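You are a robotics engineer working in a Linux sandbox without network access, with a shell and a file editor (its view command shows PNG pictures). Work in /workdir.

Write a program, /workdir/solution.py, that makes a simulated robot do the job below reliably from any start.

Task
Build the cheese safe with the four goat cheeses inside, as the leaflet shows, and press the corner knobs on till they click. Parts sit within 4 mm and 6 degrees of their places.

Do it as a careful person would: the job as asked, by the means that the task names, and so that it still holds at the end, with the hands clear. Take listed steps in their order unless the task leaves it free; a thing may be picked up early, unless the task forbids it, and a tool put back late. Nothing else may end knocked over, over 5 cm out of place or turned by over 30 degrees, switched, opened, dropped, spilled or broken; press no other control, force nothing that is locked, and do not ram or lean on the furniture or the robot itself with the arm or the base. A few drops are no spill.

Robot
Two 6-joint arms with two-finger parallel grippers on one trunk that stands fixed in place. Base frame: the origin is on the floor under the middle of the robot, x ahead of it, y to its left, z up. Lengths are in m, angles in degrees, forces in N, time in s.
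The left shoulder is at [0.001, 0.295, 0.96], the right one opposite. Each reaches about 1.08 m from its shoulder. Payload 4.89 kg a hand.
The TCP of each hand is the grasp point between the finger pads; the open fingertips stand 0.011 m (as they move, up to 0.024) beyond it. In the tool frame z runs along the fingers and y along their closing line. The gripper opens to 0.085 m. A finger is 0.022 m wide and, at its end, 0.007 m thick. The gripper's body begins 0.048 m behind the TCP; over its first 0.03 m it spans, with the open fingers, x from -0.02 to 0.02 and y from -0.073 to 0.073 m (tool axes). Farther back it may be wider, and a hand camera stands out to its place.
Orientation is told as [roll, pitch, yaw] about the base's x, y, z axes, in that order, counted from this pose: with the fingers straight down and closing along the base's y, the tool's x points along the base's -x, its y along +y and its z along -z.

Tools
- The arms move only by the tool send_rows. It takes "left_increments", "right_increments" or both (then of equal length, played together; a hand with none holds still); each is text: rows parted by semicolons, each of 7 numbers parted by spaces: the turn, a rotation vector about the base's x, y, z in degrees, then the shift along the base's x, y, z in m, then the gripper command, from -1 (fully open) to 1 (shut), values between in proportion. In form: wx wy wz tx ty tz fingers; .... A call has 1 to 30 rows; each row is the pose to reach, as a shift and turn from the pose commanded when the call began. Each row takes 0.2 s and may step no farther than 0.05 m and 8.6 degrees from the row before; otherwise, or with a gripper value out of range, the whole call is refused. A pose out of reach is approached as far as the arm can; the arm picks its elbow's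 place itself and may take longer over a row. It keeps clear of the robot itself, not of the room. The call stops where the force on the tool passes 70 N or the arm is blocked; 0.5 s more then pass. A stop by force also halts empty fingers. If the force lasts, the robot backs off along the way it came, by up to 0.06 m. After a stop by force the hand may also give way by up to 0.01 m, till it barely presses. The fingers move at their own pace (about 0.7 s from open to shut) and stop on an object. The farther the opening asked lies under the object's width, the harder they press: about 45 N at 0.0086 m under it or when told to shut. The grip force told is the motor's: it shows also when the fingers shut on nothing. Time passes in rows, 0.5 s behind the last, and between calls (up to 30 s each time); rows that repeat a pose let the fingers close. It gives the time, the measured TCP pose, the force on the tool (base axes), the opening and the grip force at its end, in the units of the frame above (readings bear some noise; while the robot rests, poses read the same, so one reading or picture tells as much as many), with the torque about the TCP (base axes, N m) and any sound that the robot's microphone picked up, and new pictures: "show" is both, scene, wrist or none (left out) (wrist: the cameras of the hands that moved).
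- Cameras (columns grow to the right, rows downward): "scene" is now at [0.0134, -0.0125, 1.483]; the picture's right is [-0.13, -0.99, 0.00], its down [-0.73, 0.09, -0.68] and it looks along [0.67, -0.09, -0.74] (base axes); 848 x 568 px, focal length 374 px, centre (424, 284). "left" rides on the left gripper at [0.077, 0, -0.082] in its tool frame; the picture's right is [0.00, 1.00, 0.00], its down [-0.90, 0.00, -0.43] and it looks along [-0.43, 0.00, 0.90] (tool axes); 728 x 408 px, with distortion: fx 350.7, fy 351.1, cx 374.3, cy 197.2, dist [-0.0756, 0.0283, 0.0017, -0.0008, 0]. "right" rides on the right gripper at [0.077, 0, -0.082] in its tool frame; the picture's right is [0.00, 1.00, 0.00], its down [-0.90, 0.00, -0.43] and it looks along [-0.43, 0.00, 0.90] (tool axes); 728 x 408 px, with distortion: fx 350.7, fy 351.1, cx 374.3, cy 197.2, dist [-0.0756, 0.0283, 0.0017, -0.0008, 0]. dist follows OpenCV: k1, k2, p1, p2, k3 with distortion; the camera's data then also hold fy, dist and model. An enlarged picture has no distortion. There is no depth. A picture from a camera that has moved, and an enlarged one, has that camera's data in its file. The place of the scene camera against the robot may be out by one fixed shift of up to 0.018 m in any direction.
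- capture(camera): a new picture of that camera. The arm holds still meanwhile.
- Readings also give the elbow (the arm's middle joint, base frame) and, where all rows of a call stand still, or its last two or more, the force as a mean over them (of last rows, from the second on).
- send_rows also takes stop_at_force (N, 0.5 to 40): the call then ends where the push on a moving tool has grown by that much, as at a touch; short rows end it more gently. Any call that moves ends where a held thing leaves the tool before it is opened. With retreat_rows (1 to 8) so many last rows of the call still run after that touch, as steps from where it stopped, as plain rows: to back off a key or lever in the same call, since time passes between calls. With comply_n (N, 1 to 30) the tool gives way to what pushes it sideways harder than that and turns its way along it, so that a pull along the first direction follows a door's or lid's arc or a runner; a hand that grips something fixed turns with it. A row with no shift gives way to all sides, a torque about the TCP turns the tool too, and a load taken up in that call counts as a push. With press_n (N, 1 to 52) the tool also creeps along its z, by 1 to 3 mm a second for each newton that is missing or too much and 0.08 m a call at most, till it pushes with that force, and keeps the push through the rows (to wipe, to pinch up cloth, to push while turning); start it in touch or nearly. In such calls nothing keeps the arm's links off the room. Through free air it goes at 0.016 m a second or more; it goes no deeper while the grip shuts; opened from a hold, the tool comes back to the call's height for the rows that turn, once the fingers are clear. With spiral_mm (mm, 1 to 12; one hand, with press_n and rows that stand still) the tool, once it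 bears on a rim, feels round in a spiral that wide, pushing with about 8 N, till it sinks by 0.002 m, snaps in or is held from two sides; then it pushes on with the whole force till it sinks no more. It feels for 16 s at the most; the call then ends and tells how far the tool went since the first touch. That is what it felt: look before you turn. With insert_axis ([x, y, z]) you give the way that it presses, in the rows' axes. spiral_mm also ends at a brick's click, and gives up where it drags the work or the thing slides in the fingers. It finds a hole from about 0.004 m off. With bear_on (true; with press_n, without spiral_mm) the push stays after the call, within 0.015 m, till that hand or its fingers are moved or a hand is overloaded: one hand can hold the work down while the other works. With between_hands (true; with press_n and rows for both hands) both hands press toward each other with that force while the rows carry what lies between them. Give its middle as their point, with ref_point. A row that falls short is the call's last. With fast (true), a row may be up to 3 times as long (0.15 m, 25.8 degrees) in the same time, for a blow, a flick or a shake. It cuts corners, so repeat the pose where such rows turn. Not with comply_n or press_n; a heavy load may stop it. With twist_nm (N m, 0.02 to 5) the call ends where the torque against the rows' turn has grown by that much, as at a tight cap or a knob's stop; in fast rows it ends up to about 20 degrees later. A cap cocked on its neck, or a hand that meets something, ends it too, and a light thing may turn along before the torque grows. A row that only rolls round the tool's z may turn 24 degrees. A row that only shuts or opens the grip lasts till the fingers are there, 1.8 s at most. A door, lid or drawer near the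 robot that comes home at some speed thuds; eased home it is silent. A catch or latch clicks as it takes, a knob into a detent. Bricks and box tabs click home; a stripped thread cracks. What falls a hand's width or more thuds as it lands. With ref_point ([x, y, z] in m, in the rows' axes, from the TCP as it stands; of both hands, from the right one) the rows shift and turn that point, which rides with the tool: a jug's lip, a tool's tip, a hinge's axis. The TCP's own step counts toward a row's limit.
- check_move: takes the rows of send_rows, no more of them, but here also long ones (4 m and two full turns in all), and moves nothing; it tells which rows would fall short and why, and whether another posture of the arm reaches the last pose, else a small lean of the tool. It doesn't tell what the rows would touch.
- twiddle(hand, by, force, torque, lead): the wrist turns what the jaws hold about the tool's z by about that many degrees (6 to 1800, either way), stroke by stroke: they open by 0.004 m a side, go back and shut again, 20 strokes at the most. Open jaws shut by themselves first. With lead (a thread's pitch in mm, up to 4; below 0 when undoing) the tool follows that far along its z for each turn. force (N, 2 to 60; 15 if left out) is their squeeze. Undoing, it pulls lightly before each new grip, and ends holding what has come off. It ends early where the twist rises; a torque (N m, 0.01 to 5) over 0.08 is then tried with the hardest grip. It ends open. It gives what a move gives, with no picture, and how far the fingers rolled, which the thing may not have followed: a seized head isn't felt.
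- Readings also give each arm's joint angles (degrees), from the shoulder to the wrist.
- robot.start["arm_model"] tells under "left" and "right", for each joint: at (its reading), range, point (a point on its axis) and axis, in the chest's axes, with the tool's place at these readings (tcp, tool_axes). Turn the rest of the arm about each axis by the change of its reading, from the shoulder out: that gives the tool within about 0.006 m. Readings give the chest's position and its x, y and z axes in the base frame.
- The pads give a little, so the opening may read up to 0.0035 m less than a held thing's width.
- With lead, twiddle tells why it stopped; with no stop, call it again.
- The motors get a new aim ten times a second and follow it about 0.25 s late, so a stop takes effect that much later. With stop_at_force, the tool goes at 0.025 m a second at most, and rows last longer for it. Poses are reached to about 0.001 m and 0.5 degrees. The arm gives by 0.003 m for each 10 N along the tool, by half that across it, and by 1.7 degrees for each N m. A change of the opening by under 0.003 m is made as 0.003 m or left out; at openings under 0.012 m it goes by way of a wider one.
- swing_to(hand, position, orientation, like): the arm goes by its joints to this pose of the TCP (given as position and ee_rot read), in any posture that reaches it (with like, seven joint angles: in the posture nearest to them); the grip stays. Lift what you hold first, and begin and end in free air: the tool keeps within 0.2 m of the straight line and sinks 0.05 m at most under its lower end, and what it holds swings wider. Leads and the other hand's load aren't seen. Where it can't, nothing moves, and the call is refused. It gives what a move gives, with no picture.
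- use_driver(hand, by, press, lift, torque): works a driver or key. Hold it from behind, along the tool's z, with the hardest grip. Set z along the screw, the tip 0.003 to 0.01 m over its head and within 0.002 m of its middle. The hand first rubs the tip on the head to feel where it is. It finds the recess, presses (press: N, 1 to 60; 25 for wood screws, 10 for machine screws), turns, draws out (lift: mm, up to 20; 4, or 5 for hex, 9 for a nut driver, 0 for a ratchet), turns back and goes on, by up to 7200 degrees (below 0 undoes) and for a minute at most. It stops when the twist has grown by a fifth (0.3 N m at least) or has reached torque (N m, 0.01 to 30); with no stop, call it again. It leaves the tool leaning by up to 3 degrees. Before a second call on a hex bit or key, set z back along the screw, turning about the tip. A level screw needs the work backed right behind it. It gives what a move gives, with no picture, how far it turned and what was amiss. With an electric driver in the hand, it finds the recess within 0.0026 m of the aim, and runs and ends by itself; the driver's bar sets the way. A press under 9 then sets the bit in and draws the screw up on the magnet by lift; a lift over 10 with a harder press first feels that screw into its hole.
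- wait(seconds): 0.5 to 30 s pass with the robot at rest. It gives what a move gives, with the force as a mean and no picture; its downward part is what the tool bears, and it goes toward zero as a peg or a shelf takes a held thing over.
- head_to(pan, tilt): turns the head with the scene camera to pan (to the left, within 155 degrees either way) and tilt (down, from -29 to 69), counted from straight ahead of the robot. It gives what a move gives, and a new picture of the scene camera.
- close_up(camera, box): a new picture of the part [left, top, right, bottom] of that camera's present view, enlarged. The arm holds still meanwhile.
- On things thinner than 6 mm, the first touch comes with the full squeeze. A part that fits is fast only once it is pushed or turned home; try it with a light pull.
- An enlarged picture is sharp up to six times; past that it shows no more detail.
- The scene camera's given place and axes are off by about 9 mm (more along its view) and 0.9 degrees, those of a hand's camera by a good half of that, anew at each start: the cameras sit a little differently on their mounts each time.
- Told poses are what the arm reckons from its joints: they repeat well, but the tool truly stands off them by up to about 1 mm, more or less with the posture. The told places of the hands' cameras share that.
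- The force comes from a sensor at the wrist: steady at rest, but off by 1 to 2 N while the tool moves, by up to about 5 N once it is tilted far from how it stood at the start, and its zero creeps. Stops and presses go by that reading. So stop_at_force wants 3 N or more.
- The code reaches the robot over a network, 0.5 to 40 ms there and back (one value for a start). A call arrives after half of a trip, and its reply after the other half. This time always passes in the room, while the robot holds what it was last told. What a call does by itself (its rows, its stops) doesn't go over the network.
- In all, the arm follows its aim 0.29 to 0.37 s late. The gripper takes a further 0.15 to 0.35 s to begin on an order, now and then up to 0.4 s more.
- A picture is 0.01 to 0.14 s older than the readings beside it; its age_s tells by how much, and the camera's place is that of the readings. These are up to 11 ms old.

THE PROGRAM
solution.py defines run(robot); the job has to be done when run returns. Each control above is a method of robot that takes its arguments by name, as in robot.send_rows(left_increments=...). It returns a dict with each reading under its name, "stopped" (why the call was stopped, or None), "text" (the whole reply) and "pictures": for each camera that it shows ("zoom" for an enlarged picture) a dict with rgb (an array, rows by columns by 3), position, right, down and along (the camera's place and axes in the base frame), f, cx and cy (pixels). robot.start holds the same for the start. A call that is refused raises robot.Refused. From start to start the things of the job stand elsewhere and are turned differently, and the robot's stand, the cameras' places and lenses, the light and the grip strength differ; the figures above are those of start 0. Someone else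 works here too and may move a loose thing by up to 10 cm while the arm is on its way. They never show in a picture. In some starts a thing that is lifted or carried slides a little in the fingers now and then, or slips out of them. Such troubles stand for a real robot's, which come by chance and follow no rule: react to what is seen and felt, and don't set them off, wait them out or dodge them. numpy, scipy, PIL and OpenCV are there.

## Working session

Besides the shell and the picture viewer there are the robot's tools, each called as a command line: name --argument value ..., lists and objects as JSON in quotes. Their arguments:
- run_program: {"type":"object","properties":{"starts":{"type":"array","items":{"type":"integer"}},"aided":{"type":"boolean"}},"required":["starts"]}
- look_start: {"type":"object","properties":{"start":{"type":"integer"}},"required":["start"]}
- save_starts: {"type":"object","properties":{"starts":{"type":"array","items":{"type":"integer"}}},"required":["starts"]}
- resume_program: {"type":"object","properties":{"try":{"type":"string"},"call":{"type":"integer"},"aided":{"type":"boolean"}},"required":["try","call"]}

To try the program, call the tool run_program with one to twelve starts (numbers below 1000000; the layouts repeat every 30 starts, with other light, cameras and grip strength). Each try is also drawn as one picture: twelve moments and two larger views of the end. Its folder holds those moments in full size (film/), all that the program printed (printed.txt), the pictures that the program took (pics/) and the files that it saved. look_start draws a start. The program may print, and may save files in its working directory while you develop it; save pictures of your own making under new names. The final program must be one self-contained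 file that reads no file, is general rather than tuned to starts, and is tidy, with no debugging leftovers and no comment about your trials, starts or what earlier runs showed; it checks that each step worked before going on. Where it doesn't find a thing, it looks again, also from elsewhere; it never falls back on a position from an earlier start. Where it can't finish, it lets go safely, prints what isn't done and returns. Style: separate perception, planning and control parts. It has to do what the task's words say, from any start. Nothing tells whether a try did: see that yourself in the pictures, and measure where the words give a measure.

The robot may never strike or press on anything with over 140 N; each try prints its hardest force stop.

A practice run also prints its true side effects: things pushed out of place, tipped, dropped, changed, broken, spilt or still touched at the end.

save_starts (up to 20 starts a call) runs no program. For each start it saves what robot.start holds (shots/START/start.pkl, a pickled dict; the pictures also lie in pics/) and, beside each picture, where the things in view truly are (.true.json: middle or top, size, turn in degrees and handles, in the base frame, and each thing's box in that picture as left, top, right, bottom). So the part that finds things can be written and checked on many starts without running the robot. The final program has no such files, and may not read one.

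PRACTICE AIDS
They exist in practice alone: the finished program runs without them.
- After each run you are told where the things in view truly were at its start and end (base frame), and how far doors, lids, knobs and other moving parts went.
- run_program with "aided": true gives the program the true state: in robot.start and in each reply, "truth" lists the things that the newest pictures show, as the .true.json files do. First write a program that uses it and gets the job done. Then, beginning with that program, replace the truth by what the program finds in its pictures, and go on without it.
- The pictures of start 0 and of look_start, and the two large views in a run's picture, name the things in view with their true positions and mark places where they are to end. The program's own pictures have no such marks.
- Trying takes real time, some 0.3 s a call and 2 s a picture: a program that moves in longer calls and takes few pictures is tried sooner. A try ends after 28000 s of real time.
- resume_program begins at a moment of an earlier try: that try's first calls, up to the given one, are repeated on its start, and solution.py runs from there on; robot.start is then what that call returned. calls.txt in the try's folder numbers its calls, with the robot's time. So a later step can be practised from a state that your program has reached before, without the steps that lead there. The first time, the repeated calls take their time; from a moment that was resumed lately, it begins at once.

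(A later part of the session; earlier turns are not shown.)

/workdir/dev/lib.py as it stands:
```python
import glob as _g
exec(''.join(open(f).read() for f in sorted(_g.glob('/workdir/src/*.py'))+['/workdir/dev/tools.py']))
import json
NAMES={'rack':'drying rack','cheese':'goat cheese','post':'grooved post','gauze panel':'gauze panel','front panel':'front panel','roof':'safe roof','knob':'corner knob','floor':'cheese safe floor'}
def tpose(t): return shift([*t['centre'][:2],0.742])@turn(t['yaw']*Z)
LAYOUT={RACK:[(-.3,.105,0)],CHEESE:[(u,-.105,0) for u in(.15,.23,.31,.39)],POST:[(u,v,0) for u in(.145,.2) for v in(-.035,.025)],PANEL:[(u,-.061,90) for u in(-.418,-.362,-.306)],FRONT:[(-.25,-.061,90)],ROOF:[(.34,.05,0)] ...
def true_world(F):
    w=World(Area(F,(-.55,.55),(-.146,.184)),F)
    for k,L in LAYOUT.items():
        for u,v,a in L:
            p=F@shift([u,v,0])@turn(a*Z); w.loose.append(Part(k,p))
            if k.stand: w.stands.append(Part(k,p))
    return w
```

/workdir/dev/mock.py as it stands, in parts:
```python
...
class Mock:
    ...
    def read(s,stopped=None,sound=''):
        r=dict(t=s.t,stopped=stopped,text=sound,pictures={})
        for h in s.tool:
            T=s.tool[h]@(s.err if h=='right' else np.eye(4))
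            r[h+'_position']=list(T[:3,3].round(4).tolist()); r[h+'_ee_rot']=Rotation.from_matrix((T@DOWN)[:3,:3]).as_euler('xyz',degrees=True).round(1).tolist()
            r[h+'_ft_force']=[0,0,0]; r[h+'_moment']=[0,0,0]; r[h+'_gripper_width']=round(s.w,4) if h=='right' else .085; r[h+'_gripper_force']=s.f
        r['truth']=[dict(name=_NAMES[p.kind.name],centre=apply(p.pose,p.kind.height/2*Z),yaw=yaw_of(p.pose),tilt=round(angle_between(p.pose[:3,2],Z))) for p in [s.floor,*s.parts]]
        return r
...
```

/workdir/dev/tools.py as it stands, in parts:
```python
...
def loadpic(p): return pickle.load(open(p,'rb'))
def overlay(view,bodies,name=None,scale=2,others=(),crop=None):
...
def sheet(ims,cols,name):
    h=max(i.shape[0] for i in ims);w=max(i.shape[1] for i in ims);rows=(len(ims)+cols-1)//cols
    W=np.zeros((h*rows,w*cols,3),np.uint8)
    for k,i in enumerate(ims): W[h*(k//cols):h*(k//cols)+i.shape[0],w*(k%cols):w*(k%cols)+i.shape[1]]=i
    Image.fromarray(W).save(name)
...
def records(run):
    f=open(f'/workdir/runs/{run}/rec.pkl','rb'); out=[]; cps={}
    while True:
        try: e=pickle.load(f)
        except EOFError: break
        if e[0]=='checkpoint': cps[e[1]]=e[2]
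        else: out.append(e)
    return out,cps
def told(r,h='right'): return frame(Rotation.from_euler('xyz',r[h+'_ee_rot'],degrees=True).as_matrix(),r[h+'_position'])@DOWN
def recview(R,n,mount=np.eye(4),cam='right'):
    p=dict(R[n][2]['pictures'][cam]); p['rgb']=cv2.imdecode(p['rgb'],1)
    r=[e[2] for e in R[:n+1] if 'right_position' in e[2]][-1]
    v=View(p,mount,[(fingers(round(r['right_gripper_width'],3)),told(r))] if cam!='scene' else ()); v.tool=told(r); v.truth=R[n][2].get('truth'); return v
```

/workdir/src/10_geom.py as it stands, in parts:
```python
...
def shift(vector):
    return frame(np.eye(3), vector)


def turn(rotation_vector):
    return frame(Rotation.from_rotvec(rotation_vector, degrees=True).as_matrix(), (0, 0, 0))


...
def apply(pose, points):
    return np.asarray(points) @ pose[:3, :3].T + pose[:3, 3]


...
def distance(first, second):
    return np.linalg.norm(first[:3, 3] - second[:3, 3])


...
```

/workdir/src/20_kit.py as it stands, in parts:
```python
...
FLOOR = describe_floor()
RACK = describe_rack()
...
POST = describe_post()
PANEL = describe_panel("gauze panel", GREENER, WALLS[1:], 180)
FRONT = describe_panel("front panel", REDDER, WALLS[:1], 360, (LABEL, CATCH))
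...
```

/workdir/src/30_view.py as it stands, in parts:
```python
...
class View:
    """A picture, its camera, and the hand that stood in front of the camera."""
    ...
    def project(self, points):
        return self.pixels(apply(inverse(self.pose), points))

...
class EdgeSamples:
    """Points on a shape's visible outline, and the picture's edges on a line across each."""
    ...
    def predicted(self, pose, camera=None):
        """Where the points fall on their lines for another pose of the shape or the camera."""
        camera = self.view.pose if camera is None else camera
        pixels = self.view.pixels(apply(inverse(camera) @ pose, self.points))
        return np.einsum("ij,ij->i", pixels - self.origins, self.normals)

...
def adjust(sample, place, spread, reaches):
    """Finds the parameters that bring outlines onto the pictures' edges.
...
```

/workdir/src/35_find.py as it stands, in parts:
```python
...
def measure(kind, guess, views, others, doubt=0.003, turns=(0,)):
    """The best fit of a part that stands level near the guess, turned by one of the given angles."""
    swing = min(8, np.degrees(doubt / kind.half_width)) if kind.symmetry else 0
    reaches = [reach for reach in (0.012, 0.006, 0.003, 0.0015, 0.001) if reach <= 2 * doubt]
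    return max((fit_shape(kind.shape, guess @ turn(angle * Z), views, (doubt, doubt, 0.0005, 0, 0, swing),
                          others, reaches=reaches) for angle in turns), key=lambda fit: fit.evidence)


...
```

View /workdir/view/m.png

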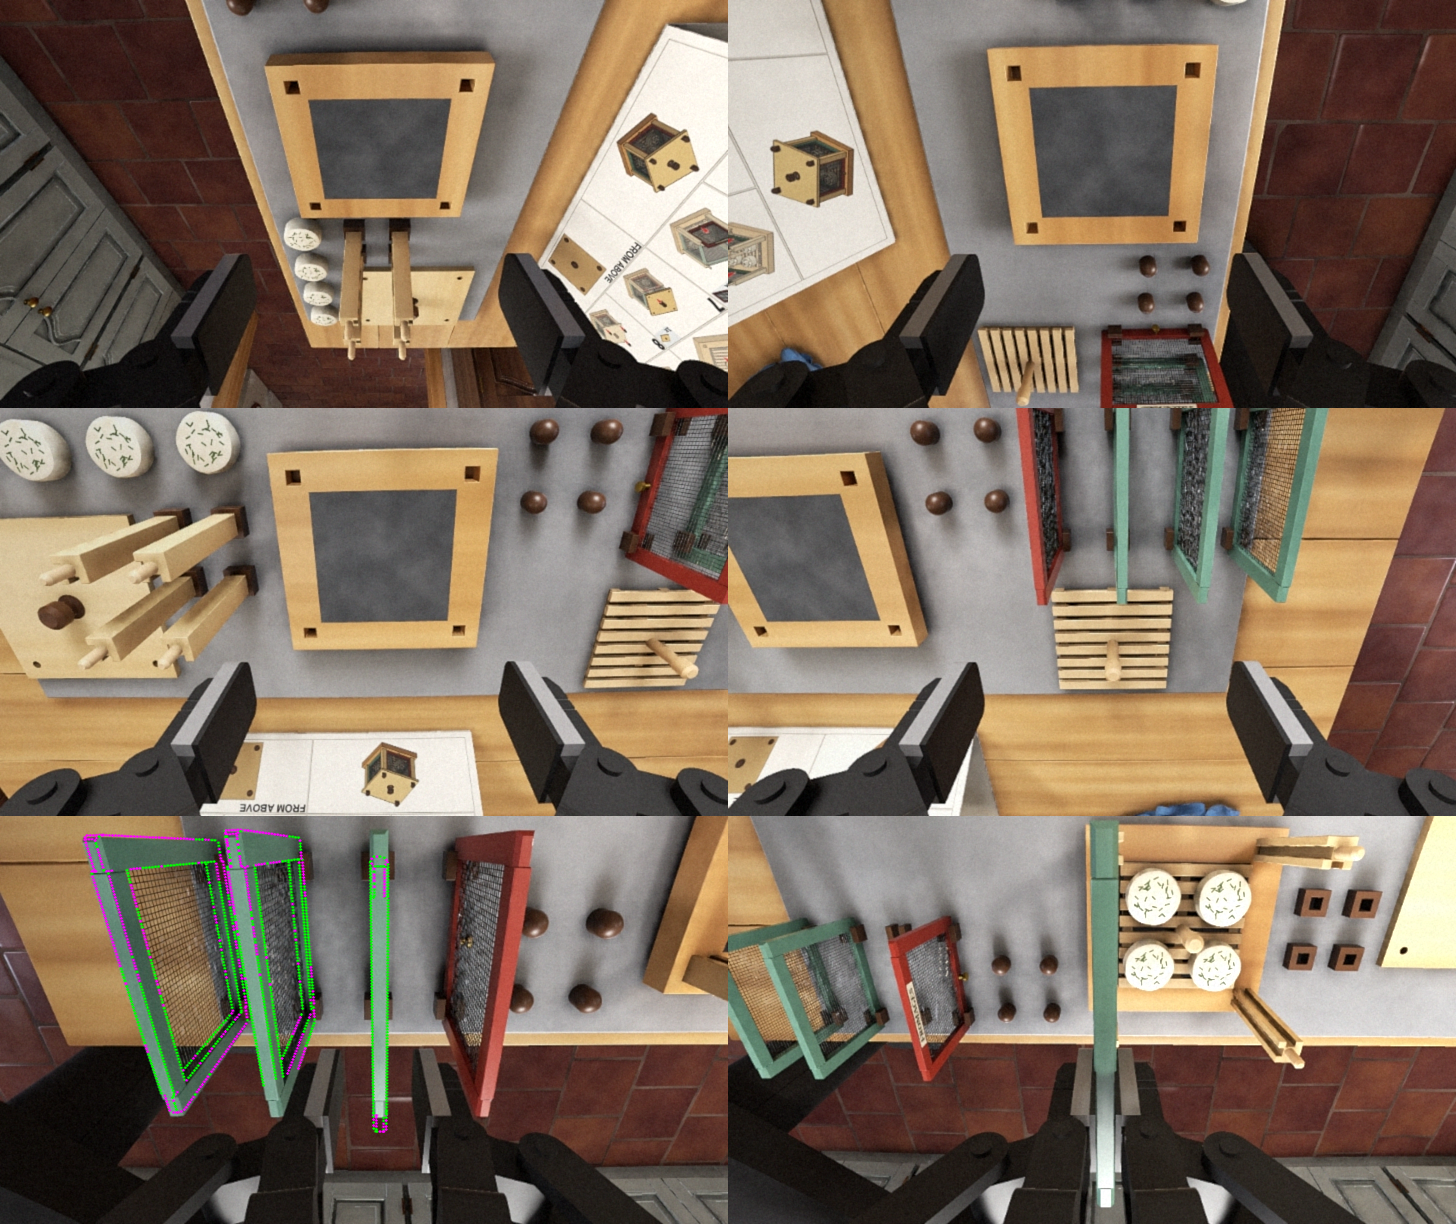

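```bash
cd /workdir; cat > dev/a3.py <<'E'
exec(open('dev/lib.py').read())
def bundle(vs,bodies,F,perview=0.4):
    n=len(vs)
    def Fp(v): return F@shift(v[:3])@turn(v[3]*Z)
    def M(v,i): return shift(v[4:7])@turn(v[7:10])@turn(v[10+3*i:13+3*i])
    def sample(v,r):
        out=[]
        for i,w in enumerate(vs):
            w.mount=M(v,i); B=[(k.body,Fp(v)@p) for k,p in bodies]
            for j,(k,p) in enumerate(bodies):
                if k in(PANEL,FRONT,RACK): continue
                g=EdgeSamples(w,k.shape,Fp(v)@p,B[:j]+B[j+1:],r); g.i=i; g.p=p; out.append(g)
        return out
    v,q,l=adjust(sample,lambda v,g:g.predicted(Fp(v)@g.p,g.view.told@M(v,g.i)),[.002,.002,.002,.5]+[.006]*3+[.7]*3+[perview]*3*n,(0.008,0.004,0.002,0.001))
    return v,q
for run in('008_start201','008_start202','008_start203'):
    R,cps=records(run); st=cps[12]; F=st['floor']; M0=st['mount']
    vs=[recview(R,n) for n in(4,6,8,10,12)]
    for v in vs: v.told=v.told@M0
    bodies=[(FLOOR,np.eye(4))]+[(k,shift([u,v,0])@turn(a*Z)) for k,L in LAYOUT.items() for u,v,a in L]
    for pv in(0,0.4):
        v,q=bundle(vs,bodies,F,pv); print(run,pv,'q %.3f'%q,'floor',v[:3]*1000,v[3].round(2),'mount',v[4:7]*1000,v[7:10]); 
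    print(v[10:].reshape(-1,3).round(2),[R[n][2]['pictures']['right']['age_s'] for n in(4,6,8,10,12)])
E
python dev/a3.py
cat > dev/a4.py <<'E'
exec(open('dev/lib.py').read())
R,cps=records('008_start203'); ims=[]
for c in(102,123,146,169):
    st=cps[c]; v=recview(R,c+2,st['mount']); P=[p for k,p in st['loose'] if k=='post']
    tg=apply(v.tool,[0,0,0.08]); p=min(P,key=lambda p:np.linalg.norm((p[:3,3]-tg)[:2])); p=shift(p[:3,3])@turn(-45*Z)
    others=[(POST.body,q) for q in P if distance(p,q)>0.01]+[(POST.stand,q) for q in P]
    fs=[measure(POST,p@turn(a*Z),[v],others,0.002) for a in(0,90,180,270)]
    print([(round(f.quality,2),round(f.length),round(f.evidence)) for f in fs])
    cx,cy=v.project(apply(p,0.12*Z)).astype(int); crop=[cx-50,max(cy-110,0),cx+50,cy+60]
    ims+=[cv2.resize(v.rgb.astype(np.uint8)[crop[1]:crop[3],crop[0]:crop[2]],None,fx=3,fy=3,interpolation=cv2.INTER_CUBIC)]+[overlay(v,[(POST.shape,f.pose)],scale=3,crop=crop) for f in fs]
sheet(ims,5,'view/m.png')
E
python dev/a4.py
```

```text
008_start201 0 q 0.906 floor [-0.1861 -0.0527  0.3877] 0.09 mount [-0.4581  0.2956  0.1313] [ 0.0442  0.0838 -0.0273]
008_start201 0.4 q 0.909 floor [0.0152 0.4198 0.7714] 0.01 mount [-0.4246  0.8189 -0.1071] [0.0398 0.0428 0.0439]
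[[ 0.02  0.13 -0.03]
 [ 0.05 -0.02 -0.03]
 [ 0.05 -0.07 -0.  ]
 [-0.01  0.01  0.01]
 [-0.09 -0.04  0.07]] [0.048, 0.047, 0.054, 0.03, 0.041]
008_start202 0 q 0.890 floor [ 0.0628 -0.0833  0.0404] 0.07 mount [-0.0885 -0.9545  0.4206] [-0.1357  0.0075 -0.0024]
008_start202 0.4 q 0.912 floor [0.0675 0.9892 0.8751] 0.12 mount [-0.0622  0.1267  0.2193] [-0.1126  0.0298 -0.0242]
[[ 0.06  0.12  0.01]
 [-0.07  0.18  0.02]
 [ 0.14 -0.2  -0.07]
 [-0.07 -0.   -0.01]
 [-0.09 -0.09  0.03]] [0.021, 0.021, 0.024, 0.029, 0.031]
008_start203 0 q 0.822 floor [0.7604 0.0445 0.1072] -0.11 mount [ 0.5372 -1.683   0.2849] [-0.3278 -0.1287  0.0702]
008_start203 0.4 q 0.908 floor [0.4212 0.9368 1.1063] 0.03 mount [ 0.3665 -0.6622  0.1709] [-0.2713 -0.0589  0.0289]
[[ 0.05  0.03 -0.06]
 [-0.21  0.23 -0.09]
 [ 0.26 -0.2   0.2 ]
 [-0.11  0.01 -0.03]
 [-0.08 -0.08 -0.02]] [0.089, 0.101, 0.099, 0.095, 0.098]
[(np.float64(0.99), 405, 176), (np.float64(0.9), 549, 190), (np.float64(0.85), 558, 170), (np.float64(0.94), 402, 157)]
[(np.float64(0.92), 402, 148), (np.float64(0.75), 561, 114), (np.float64(0.69), 561, 78), (np.float64(0.83), 405, 113)]
[(np.float64(0.9), 459, 162), (np.float64(0.77), 660, 147), (np.float64(0.78), 663, 151), (np.float64(0.89), 465, 158)]
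[(np.float64(0.81), 360, 93), (np.float64(0.76), 372, 77), (np.float64(0.65), 468, 46), (np.float64(0.7), 465, 68)]
```

View /workdir/view/m.png

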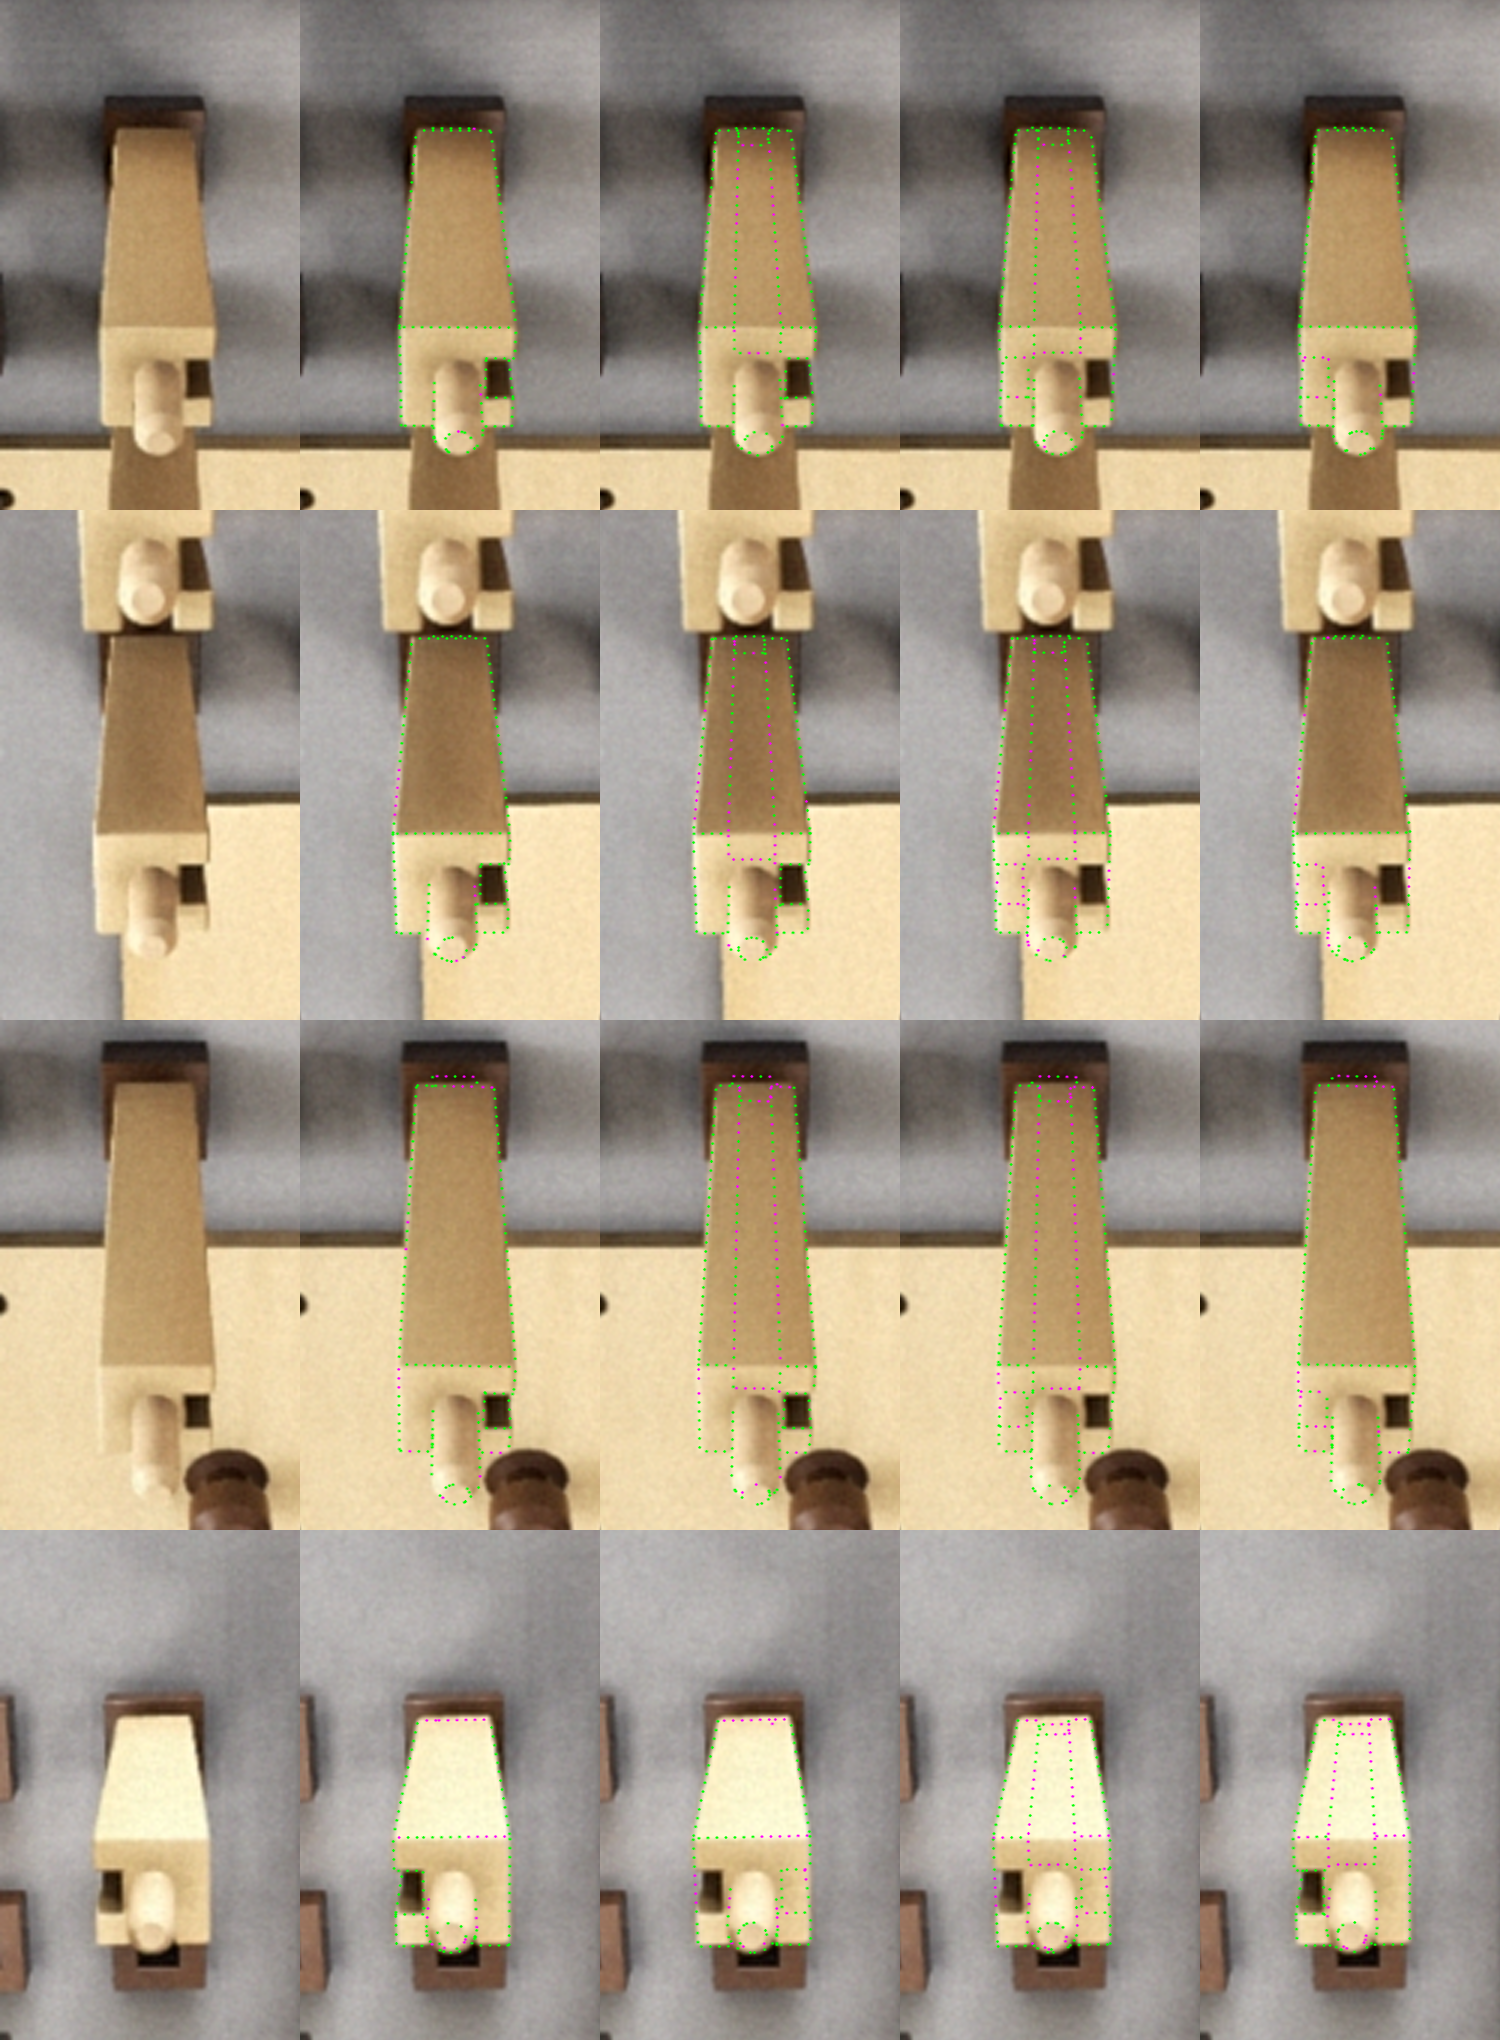

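```bash
cd /workdir; cat > dev/a5.py <<'E'
exec(open('dev/lib.py').read())
for s in range(0,30,2):
    p=loadpic(f'shots/{s}/start.pkl')['pictures']['right']; v=View(p)
    c=v.channels; g=ndimage.gaussian_filter1d(ndimage.uniform_filter1d(c,4,axis=0),0.75,axis=1,order=1)
    b=cv2.blur(c[...,0],(7,7))
    print(s,*['  %d-%d:'%(lo,hi)+str((1.48*np.median(np.abs(g[(b>lo)&(b<hi)]),axis=0)).round(2)) if ((b>lo)&(b<hi)).sum()>2000 else '' for lo,hi in((10,50),(50,110),(110,180),(180,240))],(1.48*np.median(np.abs(g.reshape(-1,3)),axis=0)).round(2))
for run in('008_start201','008_start202','008_start203'):
    R,cps=records(run); v=recview(R,10)
    c=v.channels; g=ndimage.gaussian_filter1d(ndimage.uniform_filter1d(c,4,axis=0),0.75,axis=1,order=1)
    b=cv2.blur(c[...,0],(7,7))
    print(run,*['  %d-%d:'%(lo,hi)+str((1.48*np.median(np.abs(g[(b>lo)&(b<hi)]),axis=0)).round(2)) if ((b>lo)&(b<hi)).sum()>2000 else '' for lo,hi in((10,50),(50,110),(110,180),(180,240))],(1.48*np.median(np.abs(g.reshape(-1,3)),axis=0)).round(2))
E
python dev/a5.py
```

```text
0   10-50:[0.89 0.58 0.47]   50-110:[1.65 0.8  0.64]   110-180:[2.2  0.72 0.74]   180-240:[1.15 0.47 0.51] [1.31 0.68 0.57]
2   10-50:[0.75 0.49 0.39]   50-110:[1.19 0.66 0.51]   110-180:[2.39 0.68 0.67]   180-240:[1.39 0.8  0.78] [1.17 0.61 0.51]
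4   10-50:[0.98 0.62 0.57]   50-110:[1.46 0.9  0.68]   110-180:[3.02 1.03 0.9 ]   180-240:[1.32 0.82 0.65] [1.56 0.86 0.7 ]
6   10-50:[0.79 0.53 0.43]   50-110:[1.2  0.72 0.52]   110-180:[2.39 0.7  0.7 ]   180-240:[1.41 0.72 0.68] [1.27 0.66 0.54]
8   10-50:[2.16 0.64 0.47]   50-110:[0.99 0.58 0.45]   110-180:[4.08 1.15 0.93]   180-240:[1.96 0.76 0.7 ] [1.31 0.64 0.55]
10   10-50:[0.84 0.51 0.43]   50-110:[1.18 0.66 0.49]   110-180:[2.44 0.64 0.59]   180-240:[1.58 0.57 0.6 ] [1.36 0.62 0.51]
12   10-50:[0.92 0.55 0.47]   50-110:[1.18 0.72 0.54]   110-180:[2.43 0.7  0.76]   180-240:[1.86 0.55 0.51] [1.37 0.68 0.57]
14   10-50:[1.25 0.68 0.66]   50-110:[1.33 0.88 0.68]   110-180:[2.9  1.19 1.05]   180-240:[1.61 0.92 0.76] [1.63 0.94 0.76]
16   10-50:[1.18 0.65 0.56]   50-110:[1.32 0.8  0.62]   110-180:[2.73 0.78 0.82]   180-240:[2.08 0.68 0.74] [1.56 0.76 0.66]
18   10-50:[1.12 0.72 0.63]   50-110:[1.54 0.94 0.74]   110-180:[2.32 0.84 0.78]   180-240:[1.75 0.78 0.66] [1.6  0.87 0.72]
20   10-50:[0.89 0.56 0.45]   50-110:[1.17 0.68 0.51]   110-180:[3.7  0.88 0.78]   180-240:[2.04 0.78 0.72] [1.48 0.7  0.57]
22   10-50:[0.85 0.49 0.41]   50-110:[1.07 0.61 0.47]   110-180:[2.75 0.66 0.66]   180-240:[1.43 0.47 0.57] [1.32 0.59 0.51]
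24   10-50:[0.75 0.45 0.37]   50-110:[0.96 0.55 0.39]   110-180:[2.49 0.53 0.53]   180-240:[1.8  0.45 0.47] [1.19 0.53 0.43]
26   10-50:[1.07 0.68 0.59]   50-110:[1.4  0.84 0.67]   110-180:[2.46 0.84 0.92]   180-240:[2.04 0.76 0.78] [1.59 0.8  0.72]
28   10-50:[0.92 0.59 0.49]   50-110:[1.22 0.74 0.58]   110-180:[2.13 0.66 0.68]   180-240:[2.13 0.55 0.56] [1.3  0.7  0.58]
008_start201   10-50:[1.51 0.78 0.72]   50-110:[1.78 0.78 0.74]   110-180:[1.36 0.65 0.67]   180-240:[1.38 0.72 0.72] [1.39 0.68 0.7 ]
008_start202   10-50:[0.63 0.35 0.35]   50-110:[1.79 0.56 0.49]   110-180:[0.98 0.37 0.37]   180-240:[0.56 0.33 0.33] [0.83 0.37 0.37]
008_start203   10-50:[1.91 0.83 0.78]   50-110:[1.84 0.84 0.8 ]   110-180:[1.43 0.72 0.73]   180-240:[1.27 0.72 0.72] [1.5  0.74 0.74]
```

```bash
cd /workdir; ls; wc -l src/*.py dev/*.py; cat src/00_head.py src/10_geom.py src/20_kit.py
```

```text
dev
pics
runs
shots
solution.py
src
start0
view
    19 src/00_head.py
   193 src/10_geom.py
   182 src/20_kit.py
   224 src/30_view.py
   134 src/35_find.py
   118 src/38_world.py
   287 src/40_plan.py
    79 src/50_arm.py
   180 src/60_build.py
    17 dev/a1.py
     8 dev/a2.py
    23 dev/a3.py
    11 dev/a4.py
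    11 dev/a5.py
    51 dev/base.py
    18 dev/build.py
    24 dev/e1.py
    30 dev/e2.py
    27 dev/e3.py
    29 dev/e4.py
    37 dev/e5.py
    76 dev/harness.py
    23 dev/kin.py
    13 dev/lib.py
    74 dev/lib0.py
   122 dev/mock.py
    11 dev/mont.py
    17 dev/p1.py
    12 dev/p2.py
    49 dev/rig.py
    14 dev/summ.py
    15 dev/t1.py
    13 dev/t10.py
    22 dev/t11.py
    17 dev/t2.py
    18 dev/t3.py
    31 dev/t4.py
    24 dev/t5.py
    16 dev/t6.py
    17 dev/t7.py
    16 dev/t8.py
    32 dev/t9.py
    69 dev/tools.py
  2403 total
"""Builds the cheese safe of the leaflet with the right arm.

The program has four parts: geometry (the shapes of the kit and of the hand), perception (finding
and measuring things in pictures), planning (grasps and collision-free paths) and control (moving
the arm and carrying out the leaflet's steps). Lengths are in metres, angles in degrees, forces in
newtons; a pose is a 4 x 4 matrix in the base frame unless its name says otherwise.
"""

import functools
import itertools
from dataclasses import dataclass

import cv2
import numpy as np
from scipy import ndimage
from scipy.optimize import linear_sum_assignment
from scipy.spatial import ConvexHull
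from scipy.spatial.transform import Rotation

# ======================================================================================
# Geometry
# ======================================================================================

X, Y, Z = np.eye(3)


def unit(vector):
    return vector / np.maximum(np.linalg.norm(vector, axis=-1, keepdims=True), 1e-12)


def frame(rotation, position):
    result = np.eye(4)
    result[:3, :3] = rotation
    result[:3, 3] = position
    return result


def shift(vector):
    return frame(np.eye(3), vector)


def turn(rotation_vector):
    return frame(Rotation.from_rotvec(rotation_vector, degrees=True).as_matrix(), (0, 0, 0))


def inverse(pose):
    return frame(pose[:3, :3].T, -pose[:3, :3].T @ pose[:3, 3])


def apply(pose, points):
    return np.asarray(points) @ pose[:3, :3].T + pose[:3, 3]


def difference(start, end):
    """The turn and the shift, both about the base's axes, that lead from one pose to another."""
    rotation = Rotation.from_matrix(end[:3, :3] @ start[:3, :3].T)
    return rotation.as_rotvec(degrees=True), end[:3, 3] - start[:3, 3]


def displaced(pose, rotation_vector, vector):
    return frame(turn(rotation_vector)[:3, :3] @ pose[:3, :3], pose[:3, 3] + vector)


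def yaw_of(pose):
    return np.degrees(np.arctan2(pose[1, 0], pose[0, 0]))


def levelled(pose):
    return shift(pose[:3, 3]) @ turn(yaw_of(pose) * Z)


def distance(first, second):
    return np.linalg.norm(first[:3, 3] - second[:3, 3])


def angle_between(first, second):
    return np.degrees(np.arccos(np.clip(unit(first) @ unit(second), -1, 1)))


class Solid:
    """The convex hull of some points."""

    def __init__(self, points):
        hull = ConvexHull(points)
        self.corners = hull.points[hull.vertices]
        self.triangles = hull.points[hull.simplices]
        self.planes = np.unique(hull.equations.round(7), axis=0)
        self.centre = self.corners.mean(axis=0)
        self.radius = np.linalg.norm(self.corners - self.centre, axis=1).max()
        normals = hull.equations[:, :3]
        self.edges = np.array([
            [*hull.points[np.delete(hull.simplices[face], corner)], normals[face], normals[other]]
            for face in range(len(normals)) for corner, other in enumerate(hull.neighbors[face])
            if other > face and normals[face] @ normals[other] < 0.9999])

    def gap(self, points):
        """How far points lie outside (a lower bound; negative inside)."""
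        return (points @ self.planes[:, :3].T + self.planes[:, 3]).max(axis=-1)

    def hides(self, points, eye, inset):
        """Whether the solid, shrunk by inset, stands between each point and the eye."""
        height = points @ self.planes[:, :3].T + self.planes[:, 3] + inset
        rate = (eye - points) @ self.planes[:, :3].T
        crossing = -height / np.where(np.abs(rate) < 1e-12, 1e-12, rate)
        enter = np.where(rate < 0, crossing, 0).max(axis=1).clip(0)
        return enter < np.where(rate >= 0, crossing, 1).min(axis=1).clip(max=1)


def box(xs, ys, zs):
    return Solid(list(itertools.product(xs, ys, zs)))


def block(half_x, half_y, bottom, top):
    return box((-half_x, half_x), (-half_y, half_y), (bottom, top))


def circle(radius, height, centre=(0, 0), sides=32):
    angles = np.arange(sides) * 2 * np.pi / sides
    return np.c_[centre[0] + radius * np.cos(angles), centre[1] + radius * np.sin(angles),
                 np.full(sides, height)]


def square(half, height, centre=(0, 0)):
    return np.array([[centre[0] + a * half, centre[1] + b * half, height]
                     for a, b in ((1, 1), (-1, 1), (-1, -1), (1, -1))])


def turned_solid(*profile, sides=32):
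    """A convex solid of revolution from (radius, height) pairs."""
    return Solid(np.vstack([circle(radius, height, sides=sides) for radius, height in profile]))


def peg(radius, bottom, top):
    return turned_solid((radius, bottom), (radius, top), sides=16)


class Shape:
    """A union of solids, with marks (closed lines) on faces that look up."""

    PIECE = 0.002

    def __init__(self, solids, marks=()):
        self.solids = solids
        self.marks = marks
        self.corners = np.vstack([solid.corners for solid in solids])
        self.centre = (self.corners.min(axis=0) + self.corners.max(axis=0)) / 2
        self.radius = np.linalg.norm(self.corners - self.centre, axis=1).max()

    def gap(self, points):
        return np.min([solid.gap(points) for solid in self.solids], axis=0)

    def moved(self, pose):
        return Shape([Solid(apply(pose, solid.corners)) for solid in self.solids],
                     [apply(pose, mark) for mark in self.marks])

    def __add__(self, other):
        return Shape([*self.solids, *other.solids], [*self.marks, *other.marks])

    def skin(self):
        """Points all over the surface, corners first; the larger a solid, the wider apart."""
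        points = []
        for solid in self.solids:
            pitch = np.clip(solid.radius / 3, 0.006, 0.014)
            shares = np.linspace(0, 1, int(4 * solid.radius / pitch) + 2)
            weights = np.array([[a, b, 1 - a - b] for a in shares for b in shares if a + b < 1.0001])
            cloud = np.vstack([solid.corners, (weights @ solid.triangles).reshape(-1, 3)])
            first = np.unique(np.round(cloud / pitch), axis=0, return_index=True)[1]
            points.append(cloud[np.union1d(first, np.arange(len(solid.corners)))])
        return np.vstack(points)

    def _cut(self, edges):
        pieces = []
        for start, end, first, second in edges:
            count = int(np.ceil(np.linalg.norm(end - start) / self.PIECE))
            knots = np.linspace(start, end, count + 1)
            pieces += [[a, b, first, second] for a, b in zip(knots, knots[1:])]
        return np.array(pieces).reshape(-1, 4, 3)

    def pieces(self):
        """Short pieces of the union's edges and marks: two ends and two face normals each."""
        pieces = self._cut(np.vstack([solid.edges for solid in self.solids]))
        middle, first, second = pieces[:, :2].mean(axis=1), pieces[:, 2], pieces[:, 3]
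        beside = [self.gap(middle + 1e-4 * unit(way)) < 0
                  for way in (first - 0.5 * second, second - 0.5 * first, first + second)]
        real = (beside[0] == beside[1]) & ~beside[2]
        lines = [[a, b, Z, Z] for mark in self.marks for a, b in zip(mark, np.roll(mark, 1, axis=0))]
        return np.vstack([pieces[real], self._cut(lines)])

    def sharp(self):
        cosine = np.einsum("ij,ij->i", self.pieces[:, 2], self.pieces[:, 3])
        return (cosine < 0.8) | (cosine > 0.99999)

    def outline(self, eye):
        """The ends of the pieces that show as lines from the eye, given in the shape's frame."""
        facing = np.einsum("ij,ikj->ik", eye - self.pieces[:, 0], self.pieces[:, 2:]) > 0
        shown = (facing[:, 0] != facing[:, 1]) | (facing[:, 0] & self.sharp)
        return self.pieces[shown, 0], self.pieces[shown, 1]

    def hides(self, points, eye, inset):
        hidden = np.zeros(len(points), bool)
        sight = unit(points - eye)
        for solid in self.solids:
            near = np.linalg.norm(np.cross(sight, solid.centre - eye), axis=1) < solid.radius - inset
            near &= ~hidden
            if near.any():
                hidden[near] = solid.hides(points[near], eye, inset)
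        return hidden


@dataclass(frozen=True)
class Hold:
    """How the fingers take a part. Heights count from the part's underside."""

    height: float   # middle of the stretch that the pads close on
    depth: float    # how far the fingertips reach past that
    lowest: float   # no fingertip goes lower
    width: float    # the part's width between the pads
    opening: float  # the opening to come and go with
    squeeze: float  # the opening asked for while holding
    step: float     # degrees between the directions in which the fingers may close
    leans: tuple    # how far the fingers may lean about that line, toward the camera's side and from it


@dataclass(frozen=True, eq=False)
class Kind:
    """A sort of part. Its frame lies in the middle of its underside, with z up."""

    name: str
    shape: Shape         # as the cameras see it
    body: Shape          # a simpler form, to keep clear of
    contrasts: tuple     # (upright solid, height, tone): how a section stands out from around it
    symmetry: float      # it is the same after this turn; 0 if it is round
    slots: tuple = ()    # its places in the safe, in the floor's frame
    hold: Hold = None
    lookalike: float = 0  # it looks much the same after this turn
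    stand: Shape = None  # what props it up on the board
    travel: float = 0    # the way from where it can first touch the safe to its place
    force: float = 4     # the push that seats it
    aside: float = 0     # how far off its place it is held for the camera to see past it

    @property
    def half_width(self):
        return np.abs(self.body.corners[:, :2]).max()

    @property
    def height(self):
        return self.body.corners[:, 2].max()


LIGHTER, DARKER = (0.12, 0, 0), (-0.5, 0.15, 0)
YELLOWER, GREYER = (0, 0.1, 0), (0, -0.1, 0)
GREENER, REDDER = (0, 0, 0.15), (0, 0, -0.5)

CORNERS = ((-1, -1), (1, -1), (1, 1), (-1, 1))
POST_PITCH = 0.075
FLOOR_TOP, SLATE_TOP, RACK_TOP, WALL_TOP, ROOF_TOP, PIN_TOP = 0.03, 0.0305, 0.0415, 0.147, 0.157, 0.168


def on_each_side(offset):
    """A place at the front of the safe, and the same at its right, back and left."""
    return tuple(turn(angle * Z) @ shift(offset) for angle in (0, 90, 180, 270))


def in_each_corner(pitch, height):
    return tuple(shift((a * pitch, b * pitch, height)) for a, b in CORNERS)


def describe_floor():
    plate, slate = block(0.095, 0.095, 0, FLOOR_TOP), block(0.063, 0.063, FLOOR_TOP, SLATE_TOP)
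    holes = [square(0.0061, FLOOR_TOP, (a * POST_PITCH, b * POST_PITCH)) for a, b in CORNERS]
    return Kind("floor", Shape([plate], [square(0.063, SLATE_TOP), *holes]), Shape([plate]),
                ((plate, FLOOR_TOP, YELLOWER), (slate, SLATE_TOP, GREYER)), symmetry=90)


def describe_rack():
    slats = [box((-0.062, 0.062), (y - 0.0055, y + 0.0055), (0.007, 0.011))
             for y in np.linspace(-0.0565, 0.0565, 8)]
    handle = [turned_solid((0.006, 0.011), (0.006, 0.05)),
              turned_solid((0.006, 0.05), (0.008, 0.057), (0.008, 0.0666), (0.004, 0.069))]
    grate = block(0.062, 0.062, 0, 0.011)
    return Kind("rack", Shape(slats + handle), Shape([grate, peg(0.008, 0.011, 0.069)]),
                ((grate, 0.011, YELLOWER),), symmetry=180, lookalike=90, slots=(shift(SLATE_TOP * Z),),
                hold=Hold(0.062, 0.012, 0.02, 0.016, 0.04, 0.0, 15, (-30, 30)))


def describe_cheese():
    wheel = turned_solid((0.0232, 0), (0.025, 0.005), (0.025, 0.017), (0.0235, 0.0213), (0.0231, 0.0218),
                         (0.0225, 0.022))
    return Kind("cheese", Shape([wheel]), Shape([peg(0.025, 0, 0.022)]), ((wheel, 0.018, LIGHTER),),
                symmetry=0, slots=in_each_corner(0.033, RACK_TOP), force=3,
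                hold=Hold(0.012, 0.008, 0.004, 0.0496, 0.062, 0.0484, 15, (-45, 45)))


def describe_post():
    """The grooves face +x and +y."""
    span = (0.019, 0.136)
    column = [box((-0.01, 0.005), (-0.01, 0.005), span), box((0.005, 0.01), (-0.01, -0.004), span),
              box((-0.01, -0.004), (0.005, 0.01), span), box((0.004, 0.01), (0.004, 0.01), span)]
    tenon = Solid(np.vstack([square(0.0045, 0), square(0.006, 0.003), square(0.006, 0.019)]))
    pin = turned_solid((0.004, 0.136), (0.004, 0.154), (0.00225, 0.157))
    shaft, socket = block(0.01, 0.01, *span), block(0.015, 0.015, 0, 0.016)
    return Kind("post", Shape([*column, tenon, pin]), Shape([shaft, tenon, peg(0.004, 0.136, 0.157)]),
                ((socket, 0.012, DARKER), *((shaft, height, YELLOWER) for height in (0.04, 0.085, 0.13))),
                symmetry=360, lookalike=90, slots=on_each_side((-POST_PITCH, -POST_PITCH, 0.011)),
                hold=Hold(0.122, 0.013, 0.03, 0.02, 0.036, 0.0, 90, (-30, 30)),
                stand=Shape([socket]), travel=0.019, force=8)


def describe_panel(name, tone, slots, symmetry, trim=()):
    """The panel runs along x, and -y is its outer side."""
    rails = [block(0.056, 0.0035, 0, 0.012), block(0.056, 0.0035, 0.105, 0.117)]
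    stiles = [Solid([[side * x, face * (0.0035 - bevel), z] for face in (-1, 1)
                     for z, bevel in ((0, 0.0015), (0.003, 0), (0.114, 0), (0.117, 0.0015))
                     for x in (0.056, 0.0693 - bevel)]) for side in (-1, 1)]
    clips = [box((x - 0.01, x + 0.01), (-0.01, 0.01), (0, 0.013)) for x in (-0.05, 0.05)]
    sheet = block(0.0693, 0.0035, 0, 0.117)
    return Kind(name, Shape([*rails, *stiles, *trim]), Shape([sheet, *trim]),
                ((sheet, 0.007, tone), (sheet, 0.112, tone), *((stile, 0.06, tone) for stile in stiles)),
                symmetry, slots, lookalike=180,
                hold=Hold(0.111, 0.012, 0.03, 0.007, 0.026, 0.0, 180, (-25, 25)), stand=Shape(clips),
                travel=WALL_TOP - FLOOR_TOP, force=8)


def describe_roof():
    plate = block(0.095, 0.095, 0, 0.01)
    handle = [turned_solid((0.009, 0.01), (0.009, 0.02)),
              turned_solid((0.009, 0.02), (0.014, 0.024), (0.014, 0.036), (0.009, 0.04))]
    holes = [circle(0.0046, 0.01, (a * POST_PITCH, b * POST_PITCH), 16) for a, b in CORNERS]
    return Kind("roof", Shape([plate, *handle], [circle(0.015, 0.01), *holes]),
                Shape([plate, peg(0.014, 0.01, 0.04)]),
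                ((plate, 0.01, YELLOWER), (handle[1], 0.032, DARKER)), symmetry=90,
                slots=(shift(WALL_TOP * Z),), hold=Hold(0.03, 0.01, 0.014, 0.028, 0.05, 0.0, 5, (-60, -30)),
                travel=PIN_TOP - WALL_TOP, force=10, aside=0.1)


def describe_knob():
    dome = [(0.00985 * np.cos(angle), 0.012 + 0.011 * np.sin(angle))
            for angle in np.radians((0, 18, 36, 54, 72, 85))]
    cap = turned_solid((0.00985, 0), *dome)
    return Kind("knob", Shape([cap]), Shape([peg(0.01, 0, 0.023)]), ((cap, 0.011, DARKER),),
                symmetry=0, slots=in_each_corner(POST_PITCH, ROOF_TOP),
                hold=Hold(0.008, 0.005, 0.003, 0.0197, 0.038, 0.0, 15, (-25, 25)), travel=PIN_TOP - ROOF_TOP, force=30)


LABEL = box((-0.031, 0.031), (-0.0038, -0.003), (0.106, 0.116))
CATCH = box((-0.004, 0.004), (-0.0135, -0.003), (0.002, 0.01))
WALLS = on_each_side((0, -POST_PITCH, FLOOR_TOP))

FLOOR = describe_floor()
RACK = describe_rack()
CHEESE = describe_cheese()
POST = describe_post()
PANEL = describe_panel("gauze panel", GREENER, WALLS[1:], 180)
FRONT = describe_panel("front panel", REDDER, WALLS[:1], 360, (LABEL, CATCH))
ROOF = describe_roof()
KNOB = describe_knob()
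LEAFLET_STEPS = (RACK, CHEESE, POST, PANEL, FRONT, ROOF, KNOB)

DOWN = turn(180 * Y)
CAMERA_PLACE = np.array([0.077, 0, -0.082])
FULL_OPENING = 0.085
FINGER_HALF_WIDTH = 0.011


def fingertip(opening):
    """How far the fingertips stand beyond the tool's centre; they move on an arc."""
    return np.sqrt(0.0575 ** 2 - (opening / 2 - 0.0055) ** 2) - 0.033


@functools.lru_cache(maxsize=None)
def fingers(opening):
    """The two fingers in the tool's frame: pad, finger and links of each."""
    tip, inner = fingertip(opening), opening / 2
    pad = [(FINGER_HALF_WIDTH, inner + y, tip + z) for y in (0, 0.007) for z in (0, -0.0375)]
    finger = [(x, inner + y, tip + z) for x, y, z in (
        (0.008, 0.007, -0.008), (0.008, 0.013, -0.016), (0.0135, 0.001, -0.039), (0.0135, 0.013, -0.039),
        (0.0135, 0.031, -0.047), (0.0135, 0.031, -0.058), (0.0135, 0.001, -0.058))]
    links = [(0.02, y, z) for y, z in ((inner + 0.003, tip - 0.04), (inner + 0.013, tip - 0.042),
                                       (inner + 0.013, tip - 0.05), (0.021, -0.08), (0.006, -0.08),
                                       (0.006, -0.072))]
    return Shape([Solid([(a * x, side * y, z) for a in (-1, 1) for x, y, z in piece])
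                  for side in (-1, 1) for piece in (pad, finger, links)])


@functools.lru_cache(maxsize=None)
def hand(opening):
    """The whole hand in the tool's frame: fingers, palm, body and camera."""
    camera = apply(shift(CAMERA_PLACE) @ turn(-25.4 * Y), block(0.022, 0.026, -0.032, 0.004).corners)
    return fingers(opening) + Shape([block(0.02, 0.04, -0.08, -0.048), peg(0.04, -0.15, -0.075), Solid(camera)])
```

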